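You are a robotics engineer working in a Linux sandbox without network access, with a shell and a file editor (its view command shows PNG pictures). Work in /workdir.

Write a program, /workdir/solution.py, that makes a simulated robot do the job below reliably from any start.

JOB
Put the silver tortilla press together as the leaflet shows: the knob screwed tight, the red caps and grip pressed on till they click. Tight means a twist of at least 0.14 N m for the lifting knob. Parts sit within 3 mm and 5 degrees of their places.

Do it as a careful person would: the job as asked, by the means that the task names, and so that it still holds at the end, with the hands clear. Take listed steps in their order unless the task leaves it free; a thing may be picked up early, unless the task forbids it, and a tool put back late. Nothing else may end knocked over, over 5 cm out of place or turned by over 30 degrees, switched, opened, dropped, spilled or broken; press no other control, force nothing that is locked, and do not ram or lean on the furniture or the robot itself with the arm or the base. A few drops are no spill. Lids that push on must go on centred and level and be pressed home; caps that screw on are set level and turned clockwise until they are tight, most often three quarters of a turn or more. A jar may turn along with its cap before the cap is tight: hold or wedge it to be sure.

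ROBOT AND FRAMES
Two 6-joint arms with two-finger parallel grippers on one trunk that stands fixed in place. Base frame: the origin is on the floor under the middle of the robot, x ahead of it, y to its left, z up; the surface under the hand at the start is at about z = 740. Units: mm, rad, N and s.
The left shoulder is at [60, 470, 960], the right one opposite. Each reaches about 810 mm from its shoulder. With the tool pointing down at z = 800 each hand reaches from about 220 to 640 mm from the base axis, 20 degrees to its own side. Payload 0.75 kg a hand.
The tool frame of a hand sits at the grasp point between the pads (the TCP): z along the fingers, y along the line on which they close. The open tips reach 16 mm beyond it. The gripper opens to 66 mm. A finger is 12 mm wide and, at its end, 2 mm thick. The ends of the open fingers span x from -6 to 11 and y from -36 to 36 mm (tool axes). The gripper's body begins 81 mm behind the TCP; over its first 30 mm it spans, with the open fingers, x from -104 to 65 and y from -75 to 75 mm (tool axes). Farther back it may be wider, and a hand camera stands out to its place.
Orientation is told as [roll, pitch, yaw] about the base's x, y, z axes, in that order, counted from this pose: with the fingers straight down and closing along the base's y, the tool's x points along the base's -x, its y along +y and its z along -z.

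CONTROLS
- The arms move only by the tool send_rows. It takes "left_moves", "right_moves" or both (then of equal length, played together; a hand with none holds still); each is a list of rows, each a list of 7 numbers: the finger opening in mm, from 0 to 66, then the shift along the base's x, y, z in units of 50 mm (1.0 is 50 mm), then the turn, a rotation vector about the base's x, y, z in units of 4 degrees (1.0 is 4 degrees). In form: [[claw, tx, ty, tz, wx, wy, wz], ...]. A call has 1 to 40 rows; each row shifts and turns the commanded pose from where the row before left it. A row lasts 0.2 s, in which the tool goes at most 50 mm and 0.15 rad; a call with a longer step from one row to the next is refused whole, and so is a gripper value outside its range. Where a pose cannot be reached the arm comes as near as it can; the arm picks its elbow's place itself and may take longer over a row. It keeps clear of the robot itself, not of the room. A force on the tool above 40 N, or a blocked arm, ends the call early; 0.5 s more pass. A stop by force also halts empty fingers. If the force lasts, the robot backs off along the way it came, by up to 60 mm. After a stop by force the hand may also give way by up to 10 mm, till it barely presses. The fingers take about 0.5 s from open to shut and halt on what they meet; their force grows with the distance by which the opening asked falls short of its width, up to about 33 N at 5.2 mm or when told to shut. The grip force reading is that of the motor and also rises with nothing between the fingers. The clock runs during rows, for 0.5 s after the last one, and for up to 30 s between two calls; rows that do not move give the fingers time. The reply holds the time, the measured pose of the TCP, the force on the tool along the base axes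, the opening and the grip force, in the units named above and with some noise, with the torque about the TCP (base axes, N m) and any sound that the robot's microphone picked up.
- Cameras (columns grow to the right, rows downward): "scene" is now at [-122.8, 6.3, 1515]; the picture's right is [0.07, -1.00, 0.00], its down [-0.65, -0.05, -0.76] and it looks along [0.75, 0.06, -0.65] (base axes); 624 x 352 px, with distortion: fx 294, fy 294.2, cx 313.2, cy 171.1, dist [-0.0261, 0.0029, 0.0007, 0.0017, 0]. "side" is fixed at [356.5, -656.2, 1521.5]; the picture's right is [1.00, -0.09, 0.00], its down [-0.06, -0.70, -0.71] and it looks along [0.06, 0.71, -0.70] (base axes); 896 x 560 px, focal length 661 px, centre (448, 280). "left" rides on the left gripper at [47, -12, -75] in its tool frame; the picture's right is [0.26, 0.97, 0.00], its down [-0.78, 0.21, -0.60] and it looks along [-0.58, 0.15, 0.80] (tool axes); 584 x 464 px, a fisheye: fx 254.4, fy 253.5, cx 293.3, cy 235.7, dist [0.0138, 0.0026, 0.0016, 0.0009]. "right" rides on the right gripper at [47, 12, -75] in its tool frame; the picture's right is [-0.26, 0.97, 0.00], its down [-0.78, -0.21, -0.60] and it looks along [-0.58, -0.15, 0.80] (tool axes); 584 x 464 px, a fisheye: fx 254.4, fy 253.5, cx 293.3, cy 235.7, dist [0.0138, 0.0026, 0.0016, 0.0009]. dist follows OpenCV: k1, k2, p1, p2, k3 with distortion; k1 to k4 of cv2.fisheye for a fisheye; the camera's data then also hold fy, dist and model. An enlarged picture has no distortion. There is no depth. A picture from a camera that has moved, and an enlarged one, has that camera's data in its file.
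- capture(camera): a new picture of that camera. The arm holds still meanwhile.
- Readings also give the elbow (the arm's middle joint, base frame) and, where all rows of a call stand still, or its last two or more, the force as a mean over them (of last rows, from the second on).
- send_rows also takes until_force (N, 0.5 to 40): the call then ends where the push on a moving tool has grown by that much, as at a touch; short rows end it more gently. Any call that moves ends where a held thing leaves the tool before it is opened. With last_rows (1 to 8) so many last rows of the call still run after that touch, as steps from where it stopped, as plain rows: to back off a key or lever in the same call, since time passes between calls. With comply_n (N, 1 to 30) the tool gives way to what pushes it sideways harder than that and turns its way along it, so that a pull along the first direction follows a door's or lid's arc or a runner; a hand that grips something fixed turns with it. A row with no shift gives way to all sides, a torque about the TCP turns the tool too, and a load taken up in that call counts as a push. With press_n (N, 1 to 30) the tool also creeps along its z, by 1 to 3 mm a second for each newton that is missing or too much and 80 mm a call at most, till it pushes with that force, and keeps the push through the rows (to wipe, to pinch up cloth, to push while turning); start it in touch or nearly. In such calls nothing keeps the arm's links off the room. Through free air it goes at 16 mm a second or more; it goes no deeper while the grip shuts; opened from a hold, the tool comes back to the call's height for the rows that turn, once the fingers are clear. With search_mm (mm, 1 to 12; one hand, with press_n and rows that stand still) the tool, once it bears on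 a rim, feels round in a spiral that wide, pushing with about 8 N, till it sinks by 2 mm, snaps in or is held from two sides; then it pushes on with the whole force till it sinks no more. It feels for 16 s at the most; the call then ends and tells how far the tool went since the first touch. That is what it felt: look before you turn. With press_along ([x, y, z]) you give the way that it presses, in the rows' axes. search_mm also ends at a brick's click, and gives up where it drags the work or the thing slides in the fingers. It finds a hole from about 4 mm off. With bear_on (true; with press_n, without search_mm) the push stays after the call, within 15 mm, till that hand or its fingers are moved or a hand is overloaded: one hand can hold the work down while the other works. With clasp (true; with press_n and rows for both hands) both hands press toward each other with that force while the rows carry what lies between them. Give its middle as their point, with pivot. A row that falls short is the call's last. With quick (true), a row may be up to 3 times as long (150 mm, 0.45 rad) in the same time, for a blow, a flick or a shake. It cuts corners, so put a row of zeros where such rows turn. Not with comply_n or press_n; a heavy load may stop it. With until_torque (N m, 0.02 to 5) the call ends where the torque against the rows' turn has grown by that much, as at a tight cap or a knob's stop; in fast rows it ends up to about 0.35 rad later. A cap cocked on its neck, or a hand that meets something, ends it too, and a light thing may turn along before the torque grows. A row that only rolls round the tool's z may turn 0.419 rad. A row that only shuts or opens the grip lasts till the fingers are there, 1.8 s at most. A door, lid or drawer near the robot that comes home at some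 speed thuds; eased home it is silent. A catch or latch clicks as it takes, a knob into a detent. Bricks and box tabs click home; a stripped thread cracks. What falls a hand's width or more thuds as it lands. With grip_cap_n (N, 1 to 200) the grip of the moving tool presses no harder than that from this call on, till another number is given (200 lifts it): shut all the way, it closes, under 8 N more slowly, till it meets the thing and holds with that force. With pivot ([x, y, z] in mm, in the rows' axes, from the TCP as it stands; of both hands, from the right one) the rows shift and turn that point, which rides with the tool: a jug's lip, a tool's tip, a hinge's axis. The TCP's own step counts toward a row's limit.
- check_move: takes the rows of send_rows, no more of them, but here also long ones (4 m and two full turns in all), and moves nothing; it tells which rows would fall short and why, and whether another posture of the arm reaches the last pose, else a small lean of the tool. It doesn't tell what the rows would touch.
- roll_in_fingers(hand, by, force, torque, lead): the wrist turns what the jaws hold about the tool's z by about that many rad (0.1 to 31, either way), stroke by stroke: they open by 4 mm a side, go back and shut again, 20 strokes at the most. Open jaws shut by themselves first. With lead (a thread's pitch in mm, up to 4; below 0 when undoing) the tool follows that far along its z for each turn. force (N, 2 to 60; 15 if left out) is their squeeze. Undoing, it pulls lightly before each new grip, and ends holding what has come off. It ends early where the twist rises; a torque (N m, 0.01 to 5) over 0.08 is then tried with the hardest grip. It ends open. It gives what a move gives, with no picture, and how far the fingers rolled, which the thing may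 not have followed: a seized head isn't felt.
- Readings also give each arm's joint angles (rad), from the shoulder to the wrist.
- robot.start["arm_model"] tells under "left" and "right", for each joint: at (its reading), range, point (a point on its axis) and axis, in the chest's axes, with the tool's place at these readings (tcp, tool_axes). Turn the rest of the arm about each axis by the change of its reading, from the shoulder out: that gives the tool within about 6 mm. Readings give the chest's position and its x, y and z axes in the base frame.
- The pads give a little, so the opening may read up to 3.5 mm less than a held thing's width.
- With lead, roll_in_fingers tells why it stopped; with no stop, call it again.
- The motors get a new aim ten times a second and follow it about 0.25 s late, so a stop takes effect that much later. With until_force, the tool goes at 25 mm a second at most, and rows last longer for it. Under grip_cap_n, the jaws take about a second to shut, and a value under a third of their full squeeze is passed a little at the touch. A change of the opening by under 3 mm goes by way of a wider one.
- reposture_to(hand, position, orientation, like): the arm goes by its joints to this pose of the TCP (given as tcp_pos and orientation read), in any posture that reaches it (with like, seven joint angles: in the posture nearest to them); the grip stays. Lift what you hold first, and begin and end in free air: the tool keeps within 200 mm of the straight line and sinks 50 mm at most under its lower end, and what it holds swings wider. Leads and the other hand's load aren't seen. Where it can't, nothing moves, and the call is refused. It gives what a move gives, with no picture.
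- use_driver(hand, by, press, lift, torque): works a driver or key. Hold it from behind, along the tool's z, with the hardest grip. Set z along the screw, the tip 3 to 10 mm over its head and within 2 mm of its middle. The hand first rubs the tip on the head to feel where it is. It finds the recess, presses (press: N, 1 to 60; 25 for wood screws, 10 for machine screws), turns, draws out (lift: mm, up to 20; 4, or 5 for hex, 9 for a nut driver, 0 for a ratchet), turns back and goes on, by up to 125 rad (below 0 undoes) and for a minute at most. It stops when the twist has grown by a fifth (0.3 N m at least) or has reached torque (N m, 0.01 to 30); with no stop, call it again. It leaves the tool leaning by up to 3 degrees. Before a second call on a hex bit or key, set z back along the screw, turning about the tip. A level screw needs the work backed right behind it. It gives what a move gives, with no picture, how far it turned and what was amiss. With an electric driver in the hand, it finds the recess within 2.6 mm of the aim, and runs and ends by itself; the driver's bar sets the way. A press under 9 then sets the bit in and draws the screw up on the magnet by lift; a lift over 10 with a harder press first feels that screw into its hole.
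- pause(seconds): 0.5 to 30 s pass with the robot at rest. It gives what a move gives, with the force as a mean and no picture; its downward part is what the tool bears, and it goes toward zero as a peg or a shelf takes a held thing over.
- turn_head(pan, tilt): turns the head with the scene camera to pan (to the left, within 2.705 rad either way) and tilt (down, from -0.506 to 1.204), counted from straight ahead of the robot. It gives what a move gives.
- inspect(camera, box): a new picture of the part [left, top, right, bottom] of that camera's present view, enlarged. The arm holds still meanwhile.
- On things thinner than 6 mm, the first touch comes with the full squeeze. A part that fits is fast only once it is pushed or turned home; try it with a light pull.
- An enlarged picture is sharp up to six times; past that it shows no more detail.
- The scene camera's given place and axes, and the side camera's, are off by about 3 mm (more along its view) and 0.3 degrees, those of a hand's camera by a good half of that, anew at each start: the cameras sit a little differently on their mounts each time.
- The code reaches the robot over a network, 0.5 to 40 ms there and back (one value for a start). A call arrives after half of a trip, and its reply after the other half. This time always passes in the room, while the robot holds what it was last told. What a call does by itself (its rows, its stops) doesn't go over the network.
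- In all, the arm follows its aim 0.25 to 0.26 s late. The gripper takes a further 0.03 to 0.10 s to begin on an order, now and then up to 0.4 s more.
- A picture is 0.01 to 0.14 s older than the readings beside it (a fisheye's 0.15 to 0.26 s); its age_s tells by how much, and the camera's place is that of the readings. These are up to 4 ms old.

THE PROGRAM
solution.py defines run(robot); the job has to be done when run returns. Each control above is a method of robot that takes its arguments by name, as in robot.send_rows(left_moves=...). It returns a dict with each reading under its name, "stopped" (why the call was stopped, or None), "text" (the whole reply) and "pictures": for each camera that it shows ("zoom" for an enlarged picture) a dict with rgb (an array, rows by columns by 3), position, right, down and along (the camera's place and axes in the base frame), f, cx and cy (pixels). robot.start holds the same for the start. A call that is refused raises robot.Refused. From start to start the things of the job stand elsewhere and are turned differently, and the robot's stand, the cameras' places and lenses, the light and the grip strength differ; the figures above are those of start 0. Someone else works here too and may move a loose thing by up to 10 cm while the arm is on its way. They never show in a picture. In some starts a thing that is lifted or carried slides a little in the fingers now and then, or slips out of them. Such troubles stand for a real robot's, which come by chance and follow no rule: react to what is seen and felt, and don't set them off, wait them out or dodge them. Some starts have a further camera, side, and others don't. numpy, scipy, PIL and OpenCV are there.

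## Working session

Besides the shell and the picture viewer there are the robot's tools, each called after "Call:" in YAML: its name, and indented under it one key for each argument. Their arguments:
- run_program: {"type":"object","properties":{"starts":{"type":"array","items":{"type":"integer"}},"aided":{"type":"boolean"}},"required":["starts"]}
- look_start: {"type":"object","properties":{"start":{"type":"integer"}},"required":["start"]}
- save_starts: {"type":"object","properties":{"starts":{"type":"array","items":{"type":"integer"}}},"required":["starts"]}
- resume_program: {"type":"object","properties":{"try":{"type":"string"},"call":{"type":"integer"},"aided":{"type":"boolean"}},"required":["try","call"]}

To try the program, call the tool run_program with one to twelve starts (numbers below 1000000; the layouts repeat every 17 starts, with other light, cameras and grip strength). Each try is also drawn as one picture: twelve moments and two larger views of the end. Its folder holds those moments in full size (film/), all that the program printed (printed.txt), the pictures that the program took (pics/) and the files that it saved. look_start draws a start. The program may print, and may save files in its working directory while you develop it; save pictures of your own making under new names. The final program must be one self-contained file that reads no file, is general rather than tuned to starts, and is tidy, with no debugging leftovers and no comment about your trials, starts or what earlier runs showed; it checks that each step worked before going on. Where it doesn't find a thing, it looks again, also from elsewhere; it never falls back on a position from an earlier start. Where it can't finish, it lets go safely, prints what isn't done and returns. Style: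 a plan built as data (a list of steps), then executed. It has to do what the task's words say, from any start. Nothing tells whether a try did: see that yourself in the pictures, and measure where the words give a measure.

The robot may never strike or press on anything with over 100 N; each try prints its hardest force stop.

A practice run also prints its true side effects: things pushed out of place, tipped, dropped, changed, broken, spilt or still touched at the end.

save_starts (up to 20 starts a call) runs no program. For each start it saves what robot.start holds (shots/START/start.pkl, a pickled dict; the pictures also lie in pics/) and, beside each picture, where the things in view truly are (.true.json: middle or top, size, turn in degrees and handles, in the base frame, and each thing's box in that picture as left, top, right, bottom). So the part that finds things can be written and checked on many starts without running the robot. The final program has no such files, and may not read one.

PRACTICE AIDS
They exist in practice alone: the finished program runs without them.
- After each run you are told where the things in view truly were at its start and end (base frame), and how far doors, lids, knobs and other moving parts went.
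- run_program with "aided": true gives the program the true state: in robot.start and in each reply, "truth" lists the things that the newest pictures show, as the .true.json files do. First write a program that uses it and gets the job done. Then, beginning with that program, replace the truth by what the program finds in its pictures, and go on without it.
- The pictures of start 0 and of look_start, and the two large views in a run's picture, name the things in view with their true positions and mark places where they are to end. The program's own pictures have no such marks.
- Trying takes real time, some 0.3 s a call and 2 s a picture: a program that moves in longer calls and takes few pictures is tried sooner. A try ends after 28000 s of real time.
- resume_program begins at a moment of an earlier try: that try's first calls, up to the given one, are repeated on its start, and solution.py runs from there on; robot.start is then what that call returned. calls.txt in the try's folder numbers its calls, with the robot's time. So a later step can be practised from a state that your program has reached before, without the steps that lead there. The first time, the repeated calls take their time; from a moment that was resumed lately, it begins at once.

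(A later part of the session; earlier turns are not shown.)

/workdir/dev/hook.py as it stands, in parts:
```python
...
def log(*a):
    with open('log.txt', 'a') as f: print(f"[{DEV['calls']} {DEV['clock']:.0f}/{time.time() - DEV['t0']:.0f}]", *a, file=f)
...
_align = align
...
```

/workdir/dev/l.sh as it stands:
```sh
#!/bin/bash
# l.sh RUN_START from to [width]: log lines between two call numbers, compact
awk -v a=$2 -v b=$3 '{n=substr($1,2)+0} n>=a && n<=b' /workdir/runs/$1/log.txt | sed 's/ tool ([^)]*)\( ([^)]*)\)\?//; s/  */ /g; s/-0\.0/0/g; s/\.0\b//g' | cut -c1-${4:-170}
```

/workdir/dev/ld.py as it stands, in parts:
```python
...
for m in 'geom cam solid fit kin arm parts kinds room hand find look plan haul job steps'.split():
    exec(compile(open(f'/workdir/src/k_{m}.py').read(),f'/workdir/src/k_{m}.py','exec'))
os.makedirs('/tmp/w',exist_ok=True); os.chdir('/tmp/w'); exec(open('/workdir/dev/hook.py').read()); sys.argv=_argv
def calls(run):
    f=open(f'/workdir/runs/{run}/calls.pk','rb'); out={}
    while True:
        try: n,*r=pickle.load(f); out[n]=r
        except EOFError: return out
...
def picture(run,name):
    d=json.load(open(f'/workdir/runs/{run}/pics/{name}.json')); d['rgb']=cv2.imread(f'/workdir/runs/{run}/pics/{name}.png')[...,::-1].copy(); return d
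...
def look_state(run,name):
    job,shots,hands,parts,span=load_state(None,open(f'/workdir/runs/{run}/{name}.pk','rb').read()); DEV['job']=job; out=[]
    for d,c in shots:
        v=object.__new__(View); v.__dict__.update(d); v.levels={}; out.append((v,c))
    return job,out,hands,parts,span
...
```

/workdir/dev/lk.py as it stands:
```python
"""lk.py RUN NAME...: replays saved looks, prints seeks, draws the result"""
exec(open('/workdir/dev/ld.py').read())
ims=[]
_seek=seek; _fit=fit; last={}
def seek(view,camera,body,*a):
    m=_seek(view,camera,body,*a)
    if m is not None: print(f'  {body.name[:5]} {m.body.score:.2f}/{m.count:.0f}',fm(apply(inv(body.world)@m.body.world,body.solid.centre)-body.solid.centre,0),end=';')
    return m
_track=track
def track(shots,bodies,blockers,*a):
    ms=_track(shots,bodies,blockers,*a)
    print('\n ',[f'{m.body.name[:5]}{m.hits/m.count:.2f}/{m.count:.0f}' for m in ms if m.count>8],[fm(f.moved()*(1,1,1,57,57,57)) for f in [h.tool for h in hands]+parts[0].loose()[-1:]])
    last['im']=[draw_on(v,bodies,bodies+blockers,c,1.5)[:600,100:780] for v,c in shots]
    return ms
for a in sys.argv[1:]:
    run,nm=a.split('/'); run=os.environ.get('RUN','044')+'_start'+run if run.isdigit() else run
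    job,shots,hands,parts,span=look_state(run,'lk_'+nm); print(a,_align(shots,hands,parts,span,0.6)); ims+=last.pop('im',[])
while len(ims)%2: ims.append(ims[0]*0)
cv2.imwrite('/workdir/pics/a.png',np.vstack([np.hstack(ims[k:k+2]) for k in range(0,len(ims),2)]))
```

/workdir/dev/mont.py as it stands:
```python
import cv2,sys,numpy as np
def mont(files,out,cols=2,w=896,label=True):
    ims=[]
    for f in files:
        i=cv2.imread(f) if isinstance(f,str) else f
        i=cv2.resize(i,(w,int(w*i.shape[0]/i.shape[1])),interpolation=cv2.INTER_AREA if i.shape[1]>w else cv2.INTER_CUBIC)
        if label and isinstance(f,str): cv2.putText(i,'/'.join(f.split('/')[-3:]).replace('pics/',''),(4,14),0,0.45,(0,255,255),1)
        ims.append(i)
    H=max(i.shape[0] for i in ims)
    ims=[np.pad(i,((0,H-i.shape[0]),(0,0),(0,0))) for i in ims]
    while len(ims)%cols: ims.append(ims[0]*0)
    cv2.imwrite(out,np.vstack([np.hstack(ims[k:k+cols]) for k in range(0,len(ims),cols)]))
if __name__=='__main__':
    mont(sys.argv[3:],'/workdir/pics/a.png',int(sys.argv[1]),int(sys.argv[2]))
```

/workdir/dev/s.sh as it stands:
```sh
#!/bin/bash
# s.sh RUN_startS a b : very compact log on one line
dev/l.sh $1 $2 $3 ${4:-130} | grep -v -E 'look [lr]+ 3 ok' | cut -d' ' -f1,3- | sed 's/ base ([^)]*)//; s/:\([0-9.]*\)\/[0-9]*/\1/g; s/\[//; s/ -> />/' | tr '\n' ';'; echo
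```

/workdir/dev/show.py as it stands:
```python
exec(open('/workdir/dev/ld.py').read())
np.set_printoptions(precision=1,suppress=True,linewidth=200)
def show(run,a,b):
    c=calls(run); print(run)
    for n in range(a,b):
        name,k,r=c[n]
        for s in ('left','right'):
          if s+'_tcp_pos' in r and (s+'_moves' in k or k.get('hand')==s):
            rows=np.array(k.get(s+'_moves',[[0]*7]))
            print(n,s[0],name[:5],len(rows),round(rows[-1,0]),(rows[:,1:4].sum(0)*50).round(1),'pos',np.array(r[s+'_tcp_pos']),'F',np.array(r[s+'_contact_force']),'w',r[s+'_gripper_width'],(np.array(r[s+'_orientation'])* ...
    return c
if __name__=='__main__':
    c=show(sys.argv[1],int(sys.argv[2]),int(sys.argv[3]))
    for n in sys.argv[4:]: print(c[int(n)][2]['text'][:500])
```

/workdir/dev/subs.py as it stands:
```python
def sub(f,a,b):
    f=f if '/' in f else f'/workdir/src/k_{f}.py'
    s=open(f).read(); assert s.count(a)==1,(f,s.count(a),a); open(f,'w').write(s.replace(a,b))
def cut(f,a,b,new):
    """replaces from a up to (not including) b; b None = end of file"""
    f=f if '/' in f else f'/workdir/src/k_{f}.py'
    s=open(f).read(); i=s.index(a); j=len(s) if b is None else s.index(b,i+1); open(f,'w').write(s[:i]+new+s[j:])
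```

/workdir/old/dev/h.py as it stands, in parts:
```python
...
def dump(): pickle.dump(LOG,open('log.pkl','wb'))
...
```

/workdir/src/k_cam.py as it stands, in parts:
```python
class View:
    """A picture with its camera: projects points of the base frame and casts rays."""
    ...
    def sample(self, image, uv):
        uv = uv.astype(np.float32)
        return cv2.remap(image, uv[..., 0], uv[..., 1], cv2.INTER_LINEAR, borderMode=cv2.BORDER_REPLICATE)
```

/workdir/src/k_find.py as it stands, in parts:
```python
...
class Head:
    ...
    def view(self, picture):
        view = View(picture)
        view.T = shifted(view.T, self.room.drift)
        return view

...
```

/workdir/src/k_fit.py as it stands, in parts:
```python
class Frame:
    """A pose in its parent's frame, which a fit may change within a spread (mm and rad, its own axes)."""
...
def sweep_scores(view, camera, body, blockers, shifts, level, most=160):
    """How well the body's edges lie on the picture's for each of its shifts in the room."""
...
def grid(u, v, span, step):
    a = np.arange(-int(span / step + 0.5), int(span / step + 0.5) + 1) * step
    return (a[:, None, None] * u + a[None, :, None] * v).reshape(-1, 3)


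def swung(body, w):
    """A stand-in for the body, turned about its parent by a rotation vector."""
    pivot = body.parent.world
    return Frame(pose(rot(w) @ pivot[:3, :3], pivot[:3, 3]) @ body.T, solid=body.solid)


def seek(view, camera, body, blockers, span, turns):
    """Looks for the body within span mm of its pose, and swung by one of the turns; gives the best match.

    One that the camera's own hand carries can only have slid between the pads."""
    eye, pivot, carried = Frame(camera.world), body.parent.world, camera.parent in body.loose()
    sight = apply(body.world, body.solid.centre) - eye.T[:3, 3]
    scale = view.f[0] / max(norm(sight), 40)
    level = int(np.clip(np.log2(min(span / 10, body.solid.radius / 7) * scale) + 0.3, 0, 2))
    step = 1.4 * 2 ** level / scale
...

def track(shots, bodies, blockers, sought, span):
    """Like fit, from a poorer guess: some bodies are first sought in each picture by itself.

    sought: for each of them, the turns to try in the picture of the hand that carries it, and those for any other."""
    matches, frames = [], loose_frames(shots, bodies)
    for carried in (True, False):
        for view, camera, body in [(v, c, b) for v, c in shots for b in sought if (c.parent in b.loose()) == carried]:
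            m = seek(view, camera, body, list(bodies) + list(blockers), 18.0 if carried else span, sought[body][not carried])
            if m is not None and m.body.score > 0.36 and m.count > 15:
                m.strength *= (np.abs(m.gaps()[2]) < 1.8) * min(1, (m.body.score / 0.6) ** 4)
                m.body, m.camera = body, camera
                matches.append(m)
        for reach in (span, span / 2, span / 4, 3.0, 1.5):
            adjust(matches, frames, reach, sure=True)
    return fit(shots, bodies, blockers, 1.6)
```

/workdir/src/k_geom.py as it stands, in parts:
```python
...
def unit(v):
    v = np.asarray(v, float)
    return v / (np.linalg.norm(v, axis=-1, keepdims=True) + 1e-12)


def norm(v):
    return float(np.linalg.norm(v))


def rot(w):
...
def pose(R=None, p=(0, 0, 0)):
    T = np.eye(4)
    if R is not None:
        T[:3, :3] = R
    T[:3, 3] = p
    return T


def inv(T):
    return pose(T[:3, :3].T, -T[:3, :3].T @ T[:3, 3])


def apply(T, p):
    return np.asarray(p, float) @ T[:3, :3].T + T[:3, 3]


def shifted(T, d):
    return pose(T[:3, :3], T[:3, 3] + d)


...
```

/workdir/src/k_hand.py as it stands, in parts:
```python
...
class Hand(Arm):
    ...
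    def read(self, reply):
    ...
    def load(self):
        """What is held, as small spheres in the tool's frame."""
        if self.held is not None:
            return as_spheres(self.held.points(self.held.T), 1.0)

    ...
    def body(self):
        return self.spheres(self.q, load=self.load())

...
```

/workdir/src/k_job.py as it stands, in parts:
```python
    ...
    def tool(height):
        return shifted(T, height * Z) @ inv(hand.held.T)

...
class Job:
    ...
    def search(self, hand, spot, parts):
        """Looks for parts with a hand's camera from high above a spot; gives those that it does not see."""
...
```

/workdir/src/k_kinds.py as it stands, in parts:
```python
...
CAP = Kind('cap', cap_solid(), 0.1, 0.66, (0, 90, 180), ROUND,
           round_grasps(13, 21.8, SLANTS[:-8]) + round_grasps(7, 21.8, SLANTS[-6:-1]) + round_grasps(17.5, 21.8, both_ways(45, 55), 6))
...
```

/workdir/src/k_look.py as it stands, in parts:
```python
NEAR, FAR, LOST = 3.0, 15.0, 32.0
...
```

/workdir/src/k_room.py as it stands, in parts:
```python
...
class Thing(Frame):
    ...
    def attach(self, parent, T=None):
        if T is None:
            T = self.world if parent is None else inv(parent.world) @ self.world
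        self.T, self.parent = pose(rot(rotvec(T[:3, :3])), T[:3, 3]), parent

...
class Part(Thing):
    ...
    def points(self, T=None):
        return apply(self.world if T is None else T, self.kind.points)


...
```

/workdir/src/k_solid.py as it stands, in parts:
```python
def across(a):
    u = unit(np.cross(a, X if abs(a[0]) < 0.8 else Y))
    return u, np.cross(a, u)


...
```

View /workdir/pics/a.png

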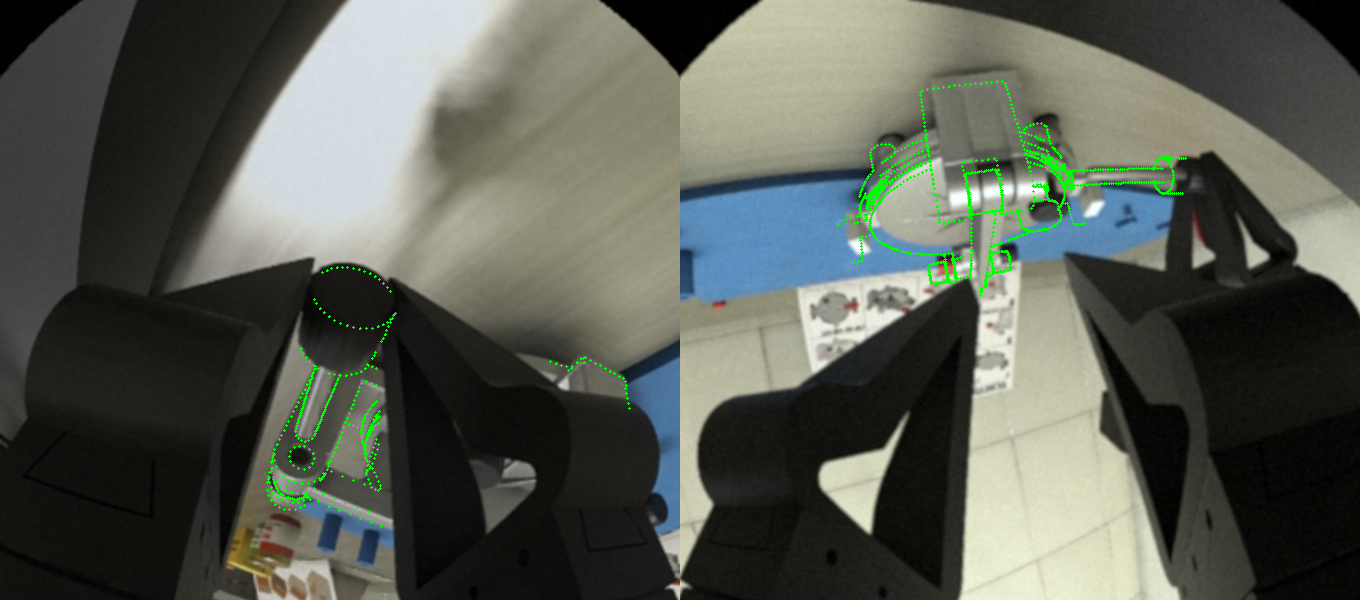

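```bash
cd /workdir && python - <<'EOF'
exec(open('/workdir/dev/subs.py').read())
s=open('/workdir/src/k_fit.py').read()
a=s.index('def seek('); b=s.index('def track(')
new='''def likely_poses(view, eye, body, blockers, span, turns, carried):
    """Poses of the body within span mm of its own and swung by one of the turns, likeliest first; and their step in mm.

    One that the camera's own hand carries can only have slid between the pads."""
    sight, pivot, found = apply(body.world, body.solid.centre) - eye.T[:3, 3], body.parent.world, []
    scale = view.f[0] / max(norm(sight), 40)
    level = int(np.clip(np.log2(min(span / 10, body.solid.radius / 7) * scale) + 0.3, 0, 2))
    step = 1.4 * 2 ** level / scale
    if carried:
        shifts = grid(pivot[:3, 0], pivot[:3, 2] / 2, span, step / 1.5)
    else:
        deep = min(span / 2, 0.07 * norm(sight))
        depths = range(-2, 3) if span > 2.5 * deep else range(-1, 2)
        shifts = np.vstack([grid(*across(unit(sight)), span, step) + k * deep * unit(sight) for k in depths])
    for w in turns:
        trial = swung(body, w)
        scores = sweep_scores(view, eye, trial, blockers, shifts, level)
        scores -= 0.02 * (shifts ** 2).sum(1) / span ** 2 + 0.35 * w @ w
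        for _ in range(8):
            i = scores.argmax()
            found.append((scores[i], shifted(trial.T, shifts[i])))
            scores[np.linalg.norm(shifts - shifts[i], axis=1) < 2.5 * step] = -1
    return [T for _, T in sorted(found, key=lambda x: -x[0])], step, step * scale


def seek(view, camera, body, blockers, span, turns):
    """Looks for the body close to its pose, then within span mm of it and swung by the turns; gives the best match."""
    eye, carried, middle = Frame(camera.world), camera.parent in body.loose(), apply(body.world, body.solid.centre)
    blockers, tried, best = [b for b in blockers if b is not body], [], (0.0, None)
    for reach, swings, most in [(9.0, [0 * Z], 3)] * (not carried) + [(span, turns, 12)]:
        poses, step, pixels = likely_poses(view, eye, body, blockers, reach, swings, carried)
        for T in poses:
            marks = view.pixels(apply(inv(eye.T) @ T, body.kind.points[::8]))
            if len(tried) < most and all(np.linalg.norm(marks - other, axis=1).mean() > 1.2 * pixels for other in tried):
                tried.append(marks)
                loose = Frame(T @ inv(body.T), body.parent.spread) if carried else \\
                    Frame(pose(None, apply(T, body.solid.centre)), (8.0, 0.06))
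                trial = Frame(inv(loose.T) @ T, parent=loose, solid=body.solid)
                for m in fit([(view, eye)], [trial], blockers, 1.5 * step, 0.4):
                    merit = trial.score * m.count / (m.count + 8) - 0.04 * (norm(apply(trial.world, body.solid.centre) - middle) / 30) ** 2
                    best = max(best, (merit, m), key=lambda option: option[0])
                if best[0] > 1.0 * body.kind.score:
                    return best[1]
    return best[1]


'''
open('/workdir/src/k_fit.py','w').write(s[:a]+new+s[b:])
EOF
cat > dev/ev.py <<'EOF'
"""ev.py TAG part n: replays saved two-hand LOST looks; writes /tmp/ev_TAG_part.pk. SRC=old/src_045 for the old code"""
import os,sys,glob
src=open('/workdir/dev/ld.py').read().replace('/workdir/src/',f"/workdir/{os.environ.get('SRC','src')}/")
exec(src)
tag,k,n=sys.argv[1],int(sys.argv[2]),int(sys.argv[3])
files=[]
for f in sorted(glob.glob('/workdir/runs/04[45]_*/log.txt')):
    run=f.split('/')[-2]; L=open(f).read().split('\n')
    for l,nx in zip(L,L[1:]):
        if (' look lr 32' in l or ' look rl 32' in l) and 'slip' in l: files.append((run,l.split()[0][1:]))
files=files[::int(os.environ.get('EVERY',1))][k::n]
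last={}; _fit=fit
def fit(*a,**k):
    last['m']=_fit(*a,**k); return last['m']
out={}
for run,c in files:
    if not os.path.exists(f'/workdir/runs/{run}/lk_{c}_32.pk'): continue
    job,shots,hands,parts,span=look_state(run,f'lk_{c}_32'); t=time.process_time()
    q=_align(shots,hands,parts,span,0.0); t=time.process_time()-t
    per=[]
    for v,cam in shots:
        for own_ in (False,True):
            ms=[m for m in last['m'] if m.view is v and hasattr(m.body,'kind') and (m.body is parts[0])==own_]
            per.append((sum(m.hits for m in ms)/(1+sum(m.count*m.body.kind.score for m in ms)),sum(m.count for m in ms)))
    out[run,c]=(parts[0].name,q,per,apply(inv(job.base.world)@parts[0].world,parts[0].solid.centre),t,[h.tool.T[:3,3] for h in hands])
    pickle.dump(out,open(f'/tmp/ev_{tag}_{k}.pk','wb'))
print(len(files),'done')
EOF
RUN=045 python dev/lk.py 63/965_32; cat /tmp/t6a.txt | tail -1
(SRC=old/src_045 python dev/ev.py old 0 1 > /tmp/ev_old.txt 2>&1 &); (python dev/ev.py new 0 1 > /tmp/ev_new.txt 2>&1 &) ; dev/s.sh 045_start65 790 915 120 | cut -c1-3000
```

```text
  pin 0.61/115 (-2 -1 -0);  base 0.58/144 (1 -1 -1);  upper 0.45/44 (-1 -2 -5);  lower 0.58/36 (-0 -2 1);  base 0.52/316 (-8 -7 -4);  upper 0.47/199 (-10 -8 -4);  lower 0.56/112 (-7 -5 -2);  pin 0.55/122 (2 -6 10);
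  ['base0.59/146', 'upper0.46/43', 'lower0.55/32', 'lever0.61/46', 'pin0.58/116', 'base0.55/307', 'upper0.51/175', 'lower0.47/130', 'lever0.46/128', 'pin0.61/133', 'pin0.60/43', 'knob0.65/67', 'cap0.42/60'] ['(2.0 -0.9 -2.6 0.4 0.1 0.4)', '(-0.3 -3.4 1.3 1.3 -0.9 -0.5)', '(1.5 -0.9 -0.5 -0.0 0.8 -0.1)']
63/965_32 1.0903447269342894
2 ba 59 e5 | up 73 e5 | lo 79 e8 | le 73/58 e6 | pi 91/92 e5 | pi 91/46 e4 | gr 95 e7 | kn 79 e3 | ca 84 e5 | ca 78 e5 t180
791 steer (0 0 66)>(0.3 -0.6 65.6);794 error (0.5 0 65.6) mid (0.4 -0.2 65.6);799 steer (0 0 63)>(0.2 -0.6 62.9);800 push (-0.1 0.4 53.9)>(-0.9 -0.1 55.7);801 push (0.6 0.1 46.7)>(-1.4 -0.5 51.3);802 push (1 0.4 42.3)>(-5.2 1.4 50);805 error (0.6 -1.2 50.6) mid (-1.4 0.9 50.5);810 steer (0 0 53.6)>(1.9 -0.7 52.5);811 push (-1.3 0.5 43.5)>(-11.2 -1.1 50.5);814 error (0.9 -0.4 52) mid (-5.4 -0.8 51.5);819 steer (2.6 0 55)>(5.1 -0.3 53.4);820 push (0.5 0.2 44.4)>(-5.9 1 51.8);823 error (0.7 -0.1 50.6) mid (-2.6 1.1 50.4);828 steer (-2.6 0 53.6)>(-4.7 -0.9 53.9);829 push (-0.8 0.6 44.9)>(-7.4 0 50.7);832 error (1.5 0.6 51) mid (-2.6 1.1 50.8);832 TROUBLE the left hand cannot follow a straight way @ slip_in insert steer slide;834 put (348,214,744 y-90 t83);845 look l 32 ok pin0.47 (4 -2.1 2.4) ;912 TROUBLE the pin is nowhere to be seen @ survey;
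```

```bash
cd /workdir && grep -E 'STEP|TROUBLE' runs/045_start65/log.txt | cut -c1-140; dev/s.sh 045_start65 735 791 150 | cut -c1-1500; ls runs/045_start65/ov | awk '{n=$1+0} n>760' | tr '\n' ' '; python dev/mont.py 2 1000 runs/045_start65/ov/0794.jpg runs/045_start65/ov/0832.jpg;  grep -E 'STEP|TROUBLE' runs/045_start60/log.txt | tail -6| cut -c1-140; dev/s.sh 045_start60 725 760 150
```

```text
[4 2/4] STEP 0 set the base where both hands reach it
[50 109/498] TROUBLE the cap lies another way round @ bring_near park hop pick take approach look check_stance
[94 154/638] TROUBLE the knob is not where it should be @ bring_near park picks glance look
[328 454/1204] TROUBLE the left hand fell short (stopped in row 5 (left hand): the held thing left the tool; the commanded pose is now the m
[528 728/1793] STEP 1 lay the lower plate on the base
[542 746/1812] TROUBLE the lower plate is no longer in the fingers @ lay_plate bring fetch pick look
[616 850/2009] TROUBLE the left hand fell short (stopped in row 6 (left hand): the held thing left the tool; the commanded pose is now the m
[717 983/2253] STEP 2 lay the upper plate between the low ears
[772 1046/2353] STEP 3 push a pin through the hinge
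[832 1123/2474] TROUBLE the left hand cannot follow a straight way @ slip_in insert steer slide
[912 1264/2720] TROUBLE the pin is nowhere to be seen @ survey
740 look rl 32 ok base0.66 upper0.65 lower0.64 (0.4 -0.7 1.2) (3.2 -1 -0.5) slip(1 -0.5 0.2 0.4 -2.3 0.4);740 error (1.2 -1.1 59.5) mid (0.4 -1.2 58.4);742 steer (-4 0 35)>(-3.7 -0.1 34.9);745 error (-3.3 0 34.5) mid (-3.1 0 34.5);747 steer (-4 0 29)>(-2.8 0 28.9);748 push (-4 0 20.5)>(-4.3 -0.5 22.7);749 push (6 0 16.5)>(1.5 0 18.5);750 push (4 0 12)>(1.3 -1.8 15);753 error (1 -1.8 17.6) mid (2.3 -2.1 14.4);754 push (0 0 6)>(-0.2 -1.2 7);757 error (-0.8 -0.9 7) mid (-0.6 -0.9 7.1);763 push (0 0 -3)>(0.1 0 1.4);766 error (0 0.8 2.6) mid (-0.5 0.7 2.3);772 look rl 15 ok base0.65 upper0.66 lower0.82 (2 0.2 -1.6) ;772 left; misfits upper(1.9 0.2) lower(0.4 0.5);772 STEP 3 push a pin through the hinge;773 take left pin (346,312,745 y-89 t85) s-75 c0.5;776 look l 32 ok pin0.71 (0 -2.5 0) ;781 pinched w20.5 off (-1 1.6 0.7 0.1 0 0.3);789 look lr 32 ok base0.59 upper0.59 lower0.29 pin0.66 (1.6 0.9 0.7) (-0.6 0.7 -0.8) slip(1.8 0.7 -0.7 0.2 0.4 0.7);789 error (-2.7 -3.6 85.3) mid (-2.1 -5 85.3);791 steer (0 0 66)>(0.3 -0.6 65.6);
0766.jpg 0772.jpg 0776.jpg 0779.jpg 0784.jpg 0789.jpg 0794.jpg 0805.jpg 0814.jpg 0823.jpg 0832.jpg 0838.jpg 0845.jpg [531 784/2103] STEP 1 lay the lower plate on the base
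[584 848/2197] STEP 2 lay the upper plate between the low ears
[639 917/2306] STEP 3 push a pin through the hinge
[685 978/2398] STEP 4 press a cap on the hinge pin
[741 1051/2523] STEP 5 set the knob on its stud
[758 1096/2599] TROUBLE the right hand cannot follow a straight way @ slip_in bring fetch hop put slide
726 error (1.1 -0.1 -0.8) mid (0.6 0.1 -0.8);727 squeeze 3>(0.9 -0.2 -0.8) True;728 squeeze 3>(0.9 -0.3 -0.8) True;731 error (1.2 -0.5 -0.9) mid (0.6 -0.3 -0.9);732 squeeze 1>(3 0.5 -3) True;741 look rl 15 ok base0.59 upper0.57 lower0.75 pin0.66 cap0.84 (0.2 -0.7 -0.4) ;741 left; misfits upper(0.3 0.4) lower(0.4 0.7) pin(2.1 2.6) cap(0.2 0.1);741 STEP 5 set the knob on its stud;742 take right knob (339,-128,767 y-14 t179) s135 c2.5;746 look r 32 ok knob0.71 (-2.3 -12.5 5.4) ;751 pinched w28.2 off (-0.5 -0.8 0.5 0.3 -0.1 0.1);754 put (313,-165,755 y90 t90);757 look r 15 ok knob0.46 (-0.4 -0.3 -2.4) slip(-3.2 -0.8 -1.4 -0.2 25.2 -0.6);758 TROUBLE the right hand cannot follow a straight way @ slip_in bring fetch hop put slide;
```

View /workdir/pics/a.png

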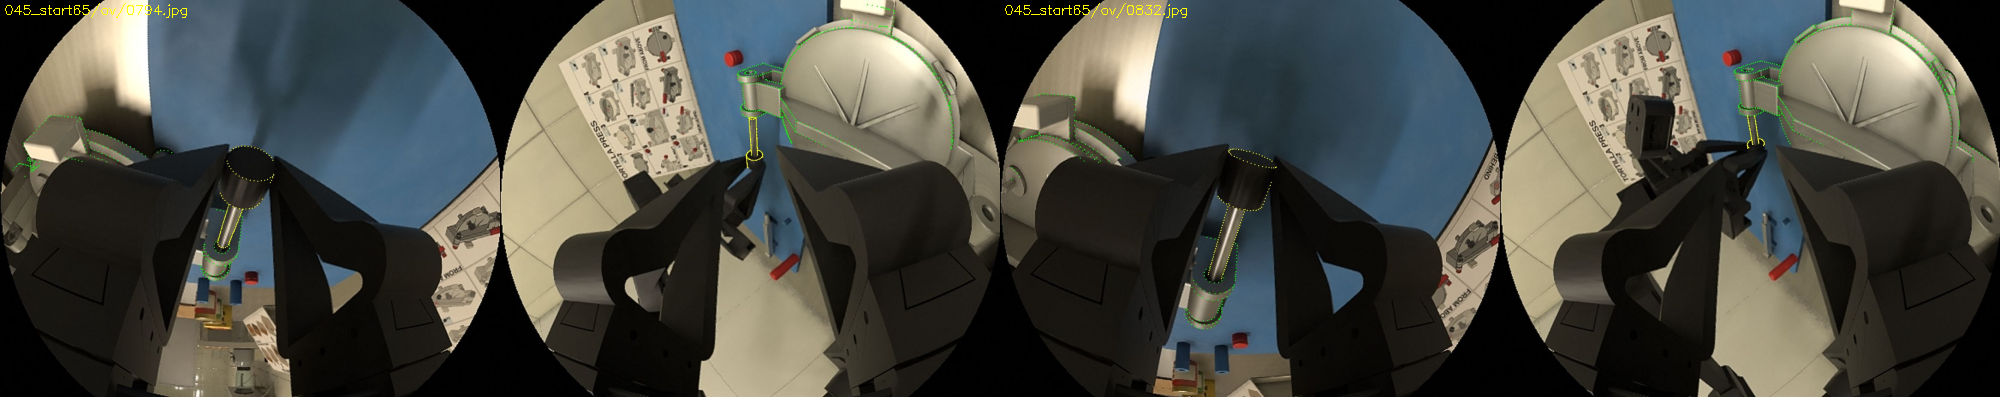

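```bash
cd /workdir && dev/s.sh 045_start57 535 555 130; python dev/show.py 045_start57 545 553; grep -h -B0 'left the tool' runs/04[45]_*/log.txt | grep -v TROUBLE | wc -l;  dev/s.sh 045_start66 443 780 100 | cut -c1-3000; sed -n '/^Try/,$p' runs/045_start66/printed.txt | head -5
```

```text
538 look r 32 ok cap0.80 (3 2.5 0.6) ;539 take left cap (290,21,740 y60 t1) s40 c1.1;543 look l 32 ok cap0.85 (5.4 -10.1 -0.1) ;548 pinched w20.6 off (-0.4 0 0.5 0.2 0 0);552 ! send_rows stopped: stopped in row 23 (left hand): the held thing left the tool; the commanded pose is now the mea;552 TROUBLE the left hand fell short (stopped in row 23 (left hand): the held thing left the tool; the commanded pose i;
045_start57
547 l send_ 4 44 [ -3.7 -14.  -15.4] pos [284.4  34.  760.5] F [-2.3  2.9  2.5] w 43.4 [  -3.  -40. -103.] 
548 l send_ 1 0 [0. 0. 0.] pos [284.6  33.3 760. ] F [-1.7  3.6  2.2] w 20.6 [  -2.  -40. -103.] 
549 l send_ 6 0 [-0.4 -1.  59.7] pos [285.6  32.1 806.4] F [ 3.  -3.3 -3.9] w 20.6 [  -2.  -40. -103.] 
552 l send_ 29 0 [  1.1 -11.5 -41.2] pos [279.8  16.1 806.9] F [-0.8  0.8 -1. ] w 0.0 [-40.  33.  21.] stopped in row 23 (left hand): the held 
28
443 survey base(383,-48,747 y-91 t7) upper(331,-291,740 y56 t0) lower(675,456,753 y90 t1);447 look r 32 ok cap0.74 (-1.9 21 6) ;450 look r 32 ok cap0.76 (-0.5 9 6.2) ;450 TROUBLE no hand can pick up the cap @ bring_near clear park picks;491 survey base(386,-49,747 y-91 t7) upper(335,-292,740 y56 t0) lower(678,455,754 y90 t1);491 STEP 1 lay the lower plate on the base;491 take left lower plate (678,455,754 y90 t1) s-15 c0.8;495 look l 32 ok lower0.82 (2.6 -5.3 -7.7) ;503 pinched w11.3 off (-0.6 -0.1 -0.5 -0.3 -0.7 0);511 look lr 32 ok base0.61 lower0.78 (0.3 -0.2 0.3) (11.5 -4.1 -3.9) slip(1.6 -;511 error (0.1 9.8 57.2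) mid (0.6 9 57.2);516 steer (0 0 12)>(0.6 -0.5 12.9);519 error (2.8 -2.2 12.2) mid (2.8 -2.2 12.2);525 push (0 0 -3)>(1 0.7 1.5);528 error (1.2 0.2 1.8) mid (1.2 0.2 1.8);534 look lr 15 ok base0.56 lower0.83 (1.5 -0.5 -1.2) ;534 left; misfits lower(1.6 0.3);534 STEP 2 lay the upper plate between the low ears;535 take right upper plate (332,-293,740 y56 t0) s15 c0.4;538 look r 32 ok upper0.49 (-10.1 12.7 1.8) ;545 pinched w11.6 off (0.5 -1 -0.1 0 -0.2 0.6);553 look rl 32 ok base0.66 upper0.69 lower0.73 (-0.3 -0.3 0.2) (-7 -12.4 2.;553 error (-9.4 -6.7 56.1) mid (-6.9 -6.6 57.1);554 steer (-4 0 35)>(-3.2 0.1 34);557 error (-1 0.2 33.4) mid (-0.6 0.1 32.9);562 steer (-4 0 29)>(-6.2 0.3 30.3);563 push (-4 0 20.5)>(-3.6 1.3 25);564 push (6 0 16.5)>(1.4 0.9 23.8);565 push (4 0 12)>(0.9 -1.1 17.4);568 error (0.7 -0.8 16.7) mid (2.4 -0.8 16.2);569 push (0 0 6)>(0.6 -0.3 7.9);572 error (0.6 -0.5 6.6) mid (0.7 -0.5 6.8);576 push (0 0 -3)>(-0.4 -0.5 0.4);579 error (0.1 0.2 0.2) mid (0.5 0.2 0.5);585 look rl 15 ok base0.61 upper0.63 lower0.69 (-0.3 -0.1 -0.2) ;585 left; misfits upper(0.7 0.2) lower(1.5 0.2);585 STEP 3 push a pin through the hinge;586 take left pin (262,247,743 y25 t83) s-75 c0.4;590 look l 32 ok pin0.90 (-16 8.3 5) ;596 pinched w20.6 off (0.4 -0.3 -0.2 -0.1 -0.1 0.1);606 look lr 32 ok base0.54 upper0.59 lower0.63 pin0.55 (0.3 -0.3 -0.5);606 error (-6 2.5 74.9) mid (-3.4 2.9 74.8);607 steer (0 0 66)>(0.3 1 66.9);610 error (-0.5 -0.2 66.8) mid (-0.8 -0.5 66.8);612 steer (0 0 63)>(0 -0.9 62.7);613 push (0 0.7 53.7)>(-2.7 0.1 56.8);614 push (1.9 0 47.8)>(-2.6 -0.6 49.9);615 push (1.8 0.4 40.9)>(-3 -0.8 43.5);616 push (2.1 0.6 34.5)>(-2.9 -0.9 36.3);617 push (2.1 0.7 27.3)>(-3.1 -1.3 29.4);618 push (2.2 0.9 20.4)>(-2.9 -1.7 22.3);619 push (2 1.2 13.3)>(-3.3 -1.8 15.2);620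 push (2.3 1.2 6.2)>(-3.4 -2.7 7);621 push (2.4 1.9 -2)>(-3.3 -3.2 -1.5);622 push (2.3 2.2 -4.5)>(-3.6 -3 -1.7);625 error (-6 0.3 -1.6) mid (-3.4 0.9 -1.7);631 look lr 15 ok base0.61 upper0.61 lower0.42 pin0.55 (0.6 0.4 -2.3);631 left; misfits upper(0.4 0.1) lower(6.3 4.2) pin(1 1.2);631 STEP 4 press a cap on the hinge pin;632 take right cap (566,-57,752 y4 t1) s40 c1;636 look r 32 ok cap0.54 (1 24.1 17) ;636 TROUBLE the cap lies another way round @ press_on bring fetch hop pick take approach ;674 survey base(378,-52,747 y-92 t7) lever(500,522,771 y-179 t1) pin(456,
```

```bash
cd /workdir && python - <<'EOF'
import re,glob,pickle,numpy as np
np.set_printoptions(precision=0,suppress=True,linewidth=200)
f=open('runs/045_start57/calls.pk','rb')
while True:
    n,name,k,r=pickle.load(f)
    if n==552: print((np.array([285.6,32.1,806.4])+50*np.cumsum(np.array(k['left_moves'])[:,1:4],0)).T); break
out=[]
for f in sorted(glob.glob('/workdir/runs/04[345]_*/log.txt')):
    step=None; last=None
    for l in open(f):
        m=re.search(r'STEP (\d+)',l)
        if m: step=int(m.group(1))
        m=re.search(r'error \((.*)\) mid \((.*?)\)',l)
        if m: last=(m.group(1),m.group(2))
        if 'left; misfits' in l and step in (3,9): out.append((abs(float(last[1].split()[1])),abs(float(last[1].split()[0])),f.split('/')[-2],step,last))
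print(len(out)); print(*sorted(out)[-6:],sep='\n'); print(*sorted(out,key=lambda o:o[1])[-4:],sep='\n')
EOF
grep -h -B1 'left; misfits' runs/04[45]_*/log.txt | grep look | grep -o ' pin:[0-9.]*/[0-9]*' | wc -l; cat /tmp/ev_*.txt
```

```text
[[287. 286. 283. 281. 280. 279. 279. 278. 278. 278. 276. 276. 276. 276. 277. 277. 277. 278. 278. 279. 279. 280. 281. 282. 283. 284. 285. 286. 287.]
 [ 29.  31.  33.  35.  33.  32.  30.  29.  28.  27.  25.  24.  23.  22.  21.  21.  20.  20.  19.  19.  19.  19.  19.  19.  19.  19.  20.  20.  21.]
 [828. 863. 852. 840. 838. 835. 832. 829. 827. 824. 821. 818. 815. 813. 810. 807. 804. 801. 798. 794. 791. 788. 785. 781. 778. 774. 771. 767. 765.]]
46
(1.1, 0.4, '045_start53', 3, ('2.0 2.2 -0.6', '0.4 1.1 -0.6'))
(1.2, 1.2, '043_start3', 9, ('-3.7 -1.8 0.9', '-1.2 -1.2 0.9'))
(1.4, 0.6, '044_start49', 9, ('0.5 1.8 -1.3', '-0.6 1.4 -1.3'))
(1.6, 0.0, '043_start3', 3, ('0.6 1.8 -1.0', '-0.0 1.6 -1.0'))
(1.8, 0.6, '044_start34', 9, ('1.9 2.2 -0.9', '0.6 1.8 -0.9'))
(8.3, 5.3, '045_start63', 9, ('-5.9 5.4 1.8', '-5.3 8.3 1.7'))
(0.0, 1.4, '044_start48', 3, ('4.6 -1.3 -0.9', '1.4 0.0 -1.1'))
(0.3, 1.4, '045_start56', 9, ('-2.0 -1.3 -0.9', '-1.4 -0.3 -0.9'))
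(0.9, 3.4, '045_start66', 3, ('-6.0 0.3 -1.6', '-3.4 0.9 -1.7'))
(8.3, 5.3, '045_start63', 9, ('-5.9 5.4 1.8', '-5.3 8.3 1.7'))
144
```

```bash
cd /workdir && python - <<'EOF'
import re,glob,pickle,numpy as np
for f in sorted(glob.glob('/workdir/runs/04[345]_*/log.txt')):
    L=open(f).read().split('\n'); name=None; C=None
    for i,l in enumerate(L):
        m=re.search(r' take (\w+) (\w+).* s(-?\d+)',l)
        if m and not (name and 'pin'==m.group(2) and name[1]=='cap' and abs(int(m.group(3)))>50 and 0): name=m.groups()
        if 'TROUBLE' in l and ('left the tool' in l or 'no longer' in l):
            n=int(l.split()[0][1:])
            if C is None:
                C={}; g=open(f.replace('log.txt','calls.pk'),'rb')
                try:
                    while True: k,*r=pickle.load(g); C[k]=r
                except EOFError: pass
            k=max(j for j in C if j<=n and name[0]+'_tcp_pos' in C[j][2]); p=np.array(C[k][2][name[0]+'_tcp_pos'])
            nx=next((x for x in L[i:] if ' survey ' in x and 'TROUBLE' not in x),'')
            ps=[(np.array(list(map(float,a.split(',')))),t) for a,t in re.findall(name[1][:5]+r'\((-?\d+,-?\d+,\d+) y-?\d+ t(\d+)',nx)]
            d=min([(round(np.linalg.norm((q-p)[:2])),t) for q,t in ps],default=None)
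            print(f.split('/')[-2],n,name,p.round(),d,l.split('@')[1][-32:])
EOF
```

```text
043_start11 265 ('left', 'base', '-15') [455. 141. 805.] (145, '0') g_near haul_base slide carry_out
043_start13 420 ('left', 'pin', '-60') [513. 163. 774.] (82, '82')  slip_in insert look look
044_start43 318 ('left', 'base', '-15') [272.  11. 802.] (160, '7') g_near haul_base slide carry_out
044_start43 543 ('left', 'pin', '-75') [432. 155. 852.] (288, '83') ring come_in go travel carry_out
044_start47 261 ('left', 'lower', '15') [636. 429. 828.] (94, '0')  lay_plate bring fetch pick look
044_start49 166 ('left', 'pin', '90') [331. -17. 808.] (72, '83')  bring_near park hop pick look
044_start50 140 ('right', 'upper', '30') [436. -92. 854.] (23, '4') ar park hop pick slide carry_out
045_start57 63 ('left', 'grip', '0') [356. 308. 812.] (21, '82') ear park hop put slide carry_out
045_start57 552 ('left', 'cap', '40') [280.  16. 807.] (450, '0') ring come_in go travel carry_out
045_start59 70 ('left', 'grip', '115') [315. -58. 817.] (54, '90') park hop put go travel carry_out
045_start65 328 ('left', 'base', '0') [277.  -5. 812.] (191, '1') g_near haul_base slide carry_out
045_start65 542 ('left', 'lower', '0') [604. 451. 831.] (90, '0')  lay_plate bring fetch pick look
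045_start65 616 ('left', 'lower', '0') [602. 456. 826.] (94, '0') bring fetch pick slide carry_out
```

```bash
cd /workdir && cat > dev/t26.py <<'EOF'
exec(open('/workdir/dev/ld.py').read())
import re,glob
def ratio(view,camera,cap):
    M = inv(camera.world) @ cap.world
    eye = apply(inv(M), np.zeros(3))
    height = 0.0 if eye[2] < 9 else cap.solid.high[2]
    c=abs(unit(eye - height * Z)[2])
    disc = grid(X, Y, 8, 1.0)
    r = np.linalg.norm(disc, axis=1)
    uv=view.pixels(apply(M, disc + height * Z))
    red = view.sample(view.level(0)[..., 0], uv[None])[0]
    return c,np.percentile(red[r < 5.5], 12)/np.median(red[(r > 6) & (r < 8.5)]),uv.mean(0)
out=[]
for f in sorted(glob.glob('/workdir/runs/04[45]_*/log.txt')):
    run=f.split('/')[-2]; C=calls(run); L=open(f).read().split('\n')
    pics={s:dict(zip([n for n,c in C.items() if c[0]=='capture' and c[1]['camera']==s],sorted([os.path.basename(p)[:-4] for p in glob.glob(f'/workdir/runs/{run}/pics/*_{s}.png')],key=lambda x:int(x.split('_')[0]))[1:])) for s in('left','right')}
    for i,l in enumerate(L):
        m=re.search(r' take (\w+) cap \((-?\d+),(-?\d+),(\d+) y(-?\d+) t(\d+)\) s(-?\d+)',l)
        if not m or int(m.group(4))>776: continue
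        side=m.group(1); x,y,z,yaw,tilt,sl=map(int,m.groups()[1:])
        T=pose(rot(Z*np.radians(yaw))@rot(Y*np.radians(tilt)),(x,y,z))
        for l2 in L[i+1:i+3]:
            if ' look ' not in l2 or ' ok ' not in l2: break
            view=View(picture(run,pics[side][int(l2.split()[0][1:])])); cam=Frame(view.T)
            body=Part(CAP); fr=Frame(pose(None,apply(T,CAP.solid.centre)),(8.,.05)); body.attach(fr,inv(fr.T)@T)
            mt=seek(view,cam,body,[],32,[0*Z])
            if mt is None or mt.body.score<0.5: continue
            c,r,uv=ratio(view,cam,mt.body); eye=apply(inv(mt.body.world),view.T[:3,3])
            u,v=uv.astype(int); out.append((r,c,eye[2]<9,run,l2.split()[0],cv2.copyMakeBorder(view.rgb[...,::-1],50,50,50,50,0)[v+10:v+90,u+10:u+90]))
pickle.dump(out,open('/tmp/mouth.pk','wb'))
ok=[o for o in out if o[1]>0.33]
print(len(out),len(ok))
print('closed',np.round(sorted(o[0] for o in ok if not o[2])[:14],2).tolist()); print('open',np.round(sorted(o[0] for o in ok if o[2]),2).tolist())
sel=sorted([o for o in ok if not o[2]],key=lambda o:o[0])[:16]+sorted([o for o in ok if o[2]],key=lambda o:-o[0])[:8]
ims=[cv2.putText(cv2.resize(o[5],(240,240)),f'{o[0]:.2f} c{o[1]:.2f} {o[3][-2:]}{o[4]}',(2,16),0,.55,(0,255,0),1) for o in sel]
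ims+=[ims[0]*0]*(-len(ims)%8)
cv2.imwrite('/workdir/pics/a.png',np.vstack([np.hstack(ims[k:k+8]) for k in range(0,len(ims),8)]))
EOF
time python dev/t26.py; cat /tmp/ev_*.txt
```

```text
184 167
closed [0.5, 0.5299999713897705, 0.550000011920929, 0.5600000023841858, 0.6700000166893005, 0.7300000190734863, 0.8700000047683716, 0.9300000071525574, 0.9399999976158142, 0.9399999976158142, 0.949999988079071, 0.949999988079071, 0.9599999785423279, 0.9599999785423279]
open [0.44999998807907104, 0.550000011920929, 0.6200000047683716, 0.6200000047683716, 0.9900000095367432, 1.0]
real	0m29.766s
user	0m13.969s
sys	0m1.671s
```

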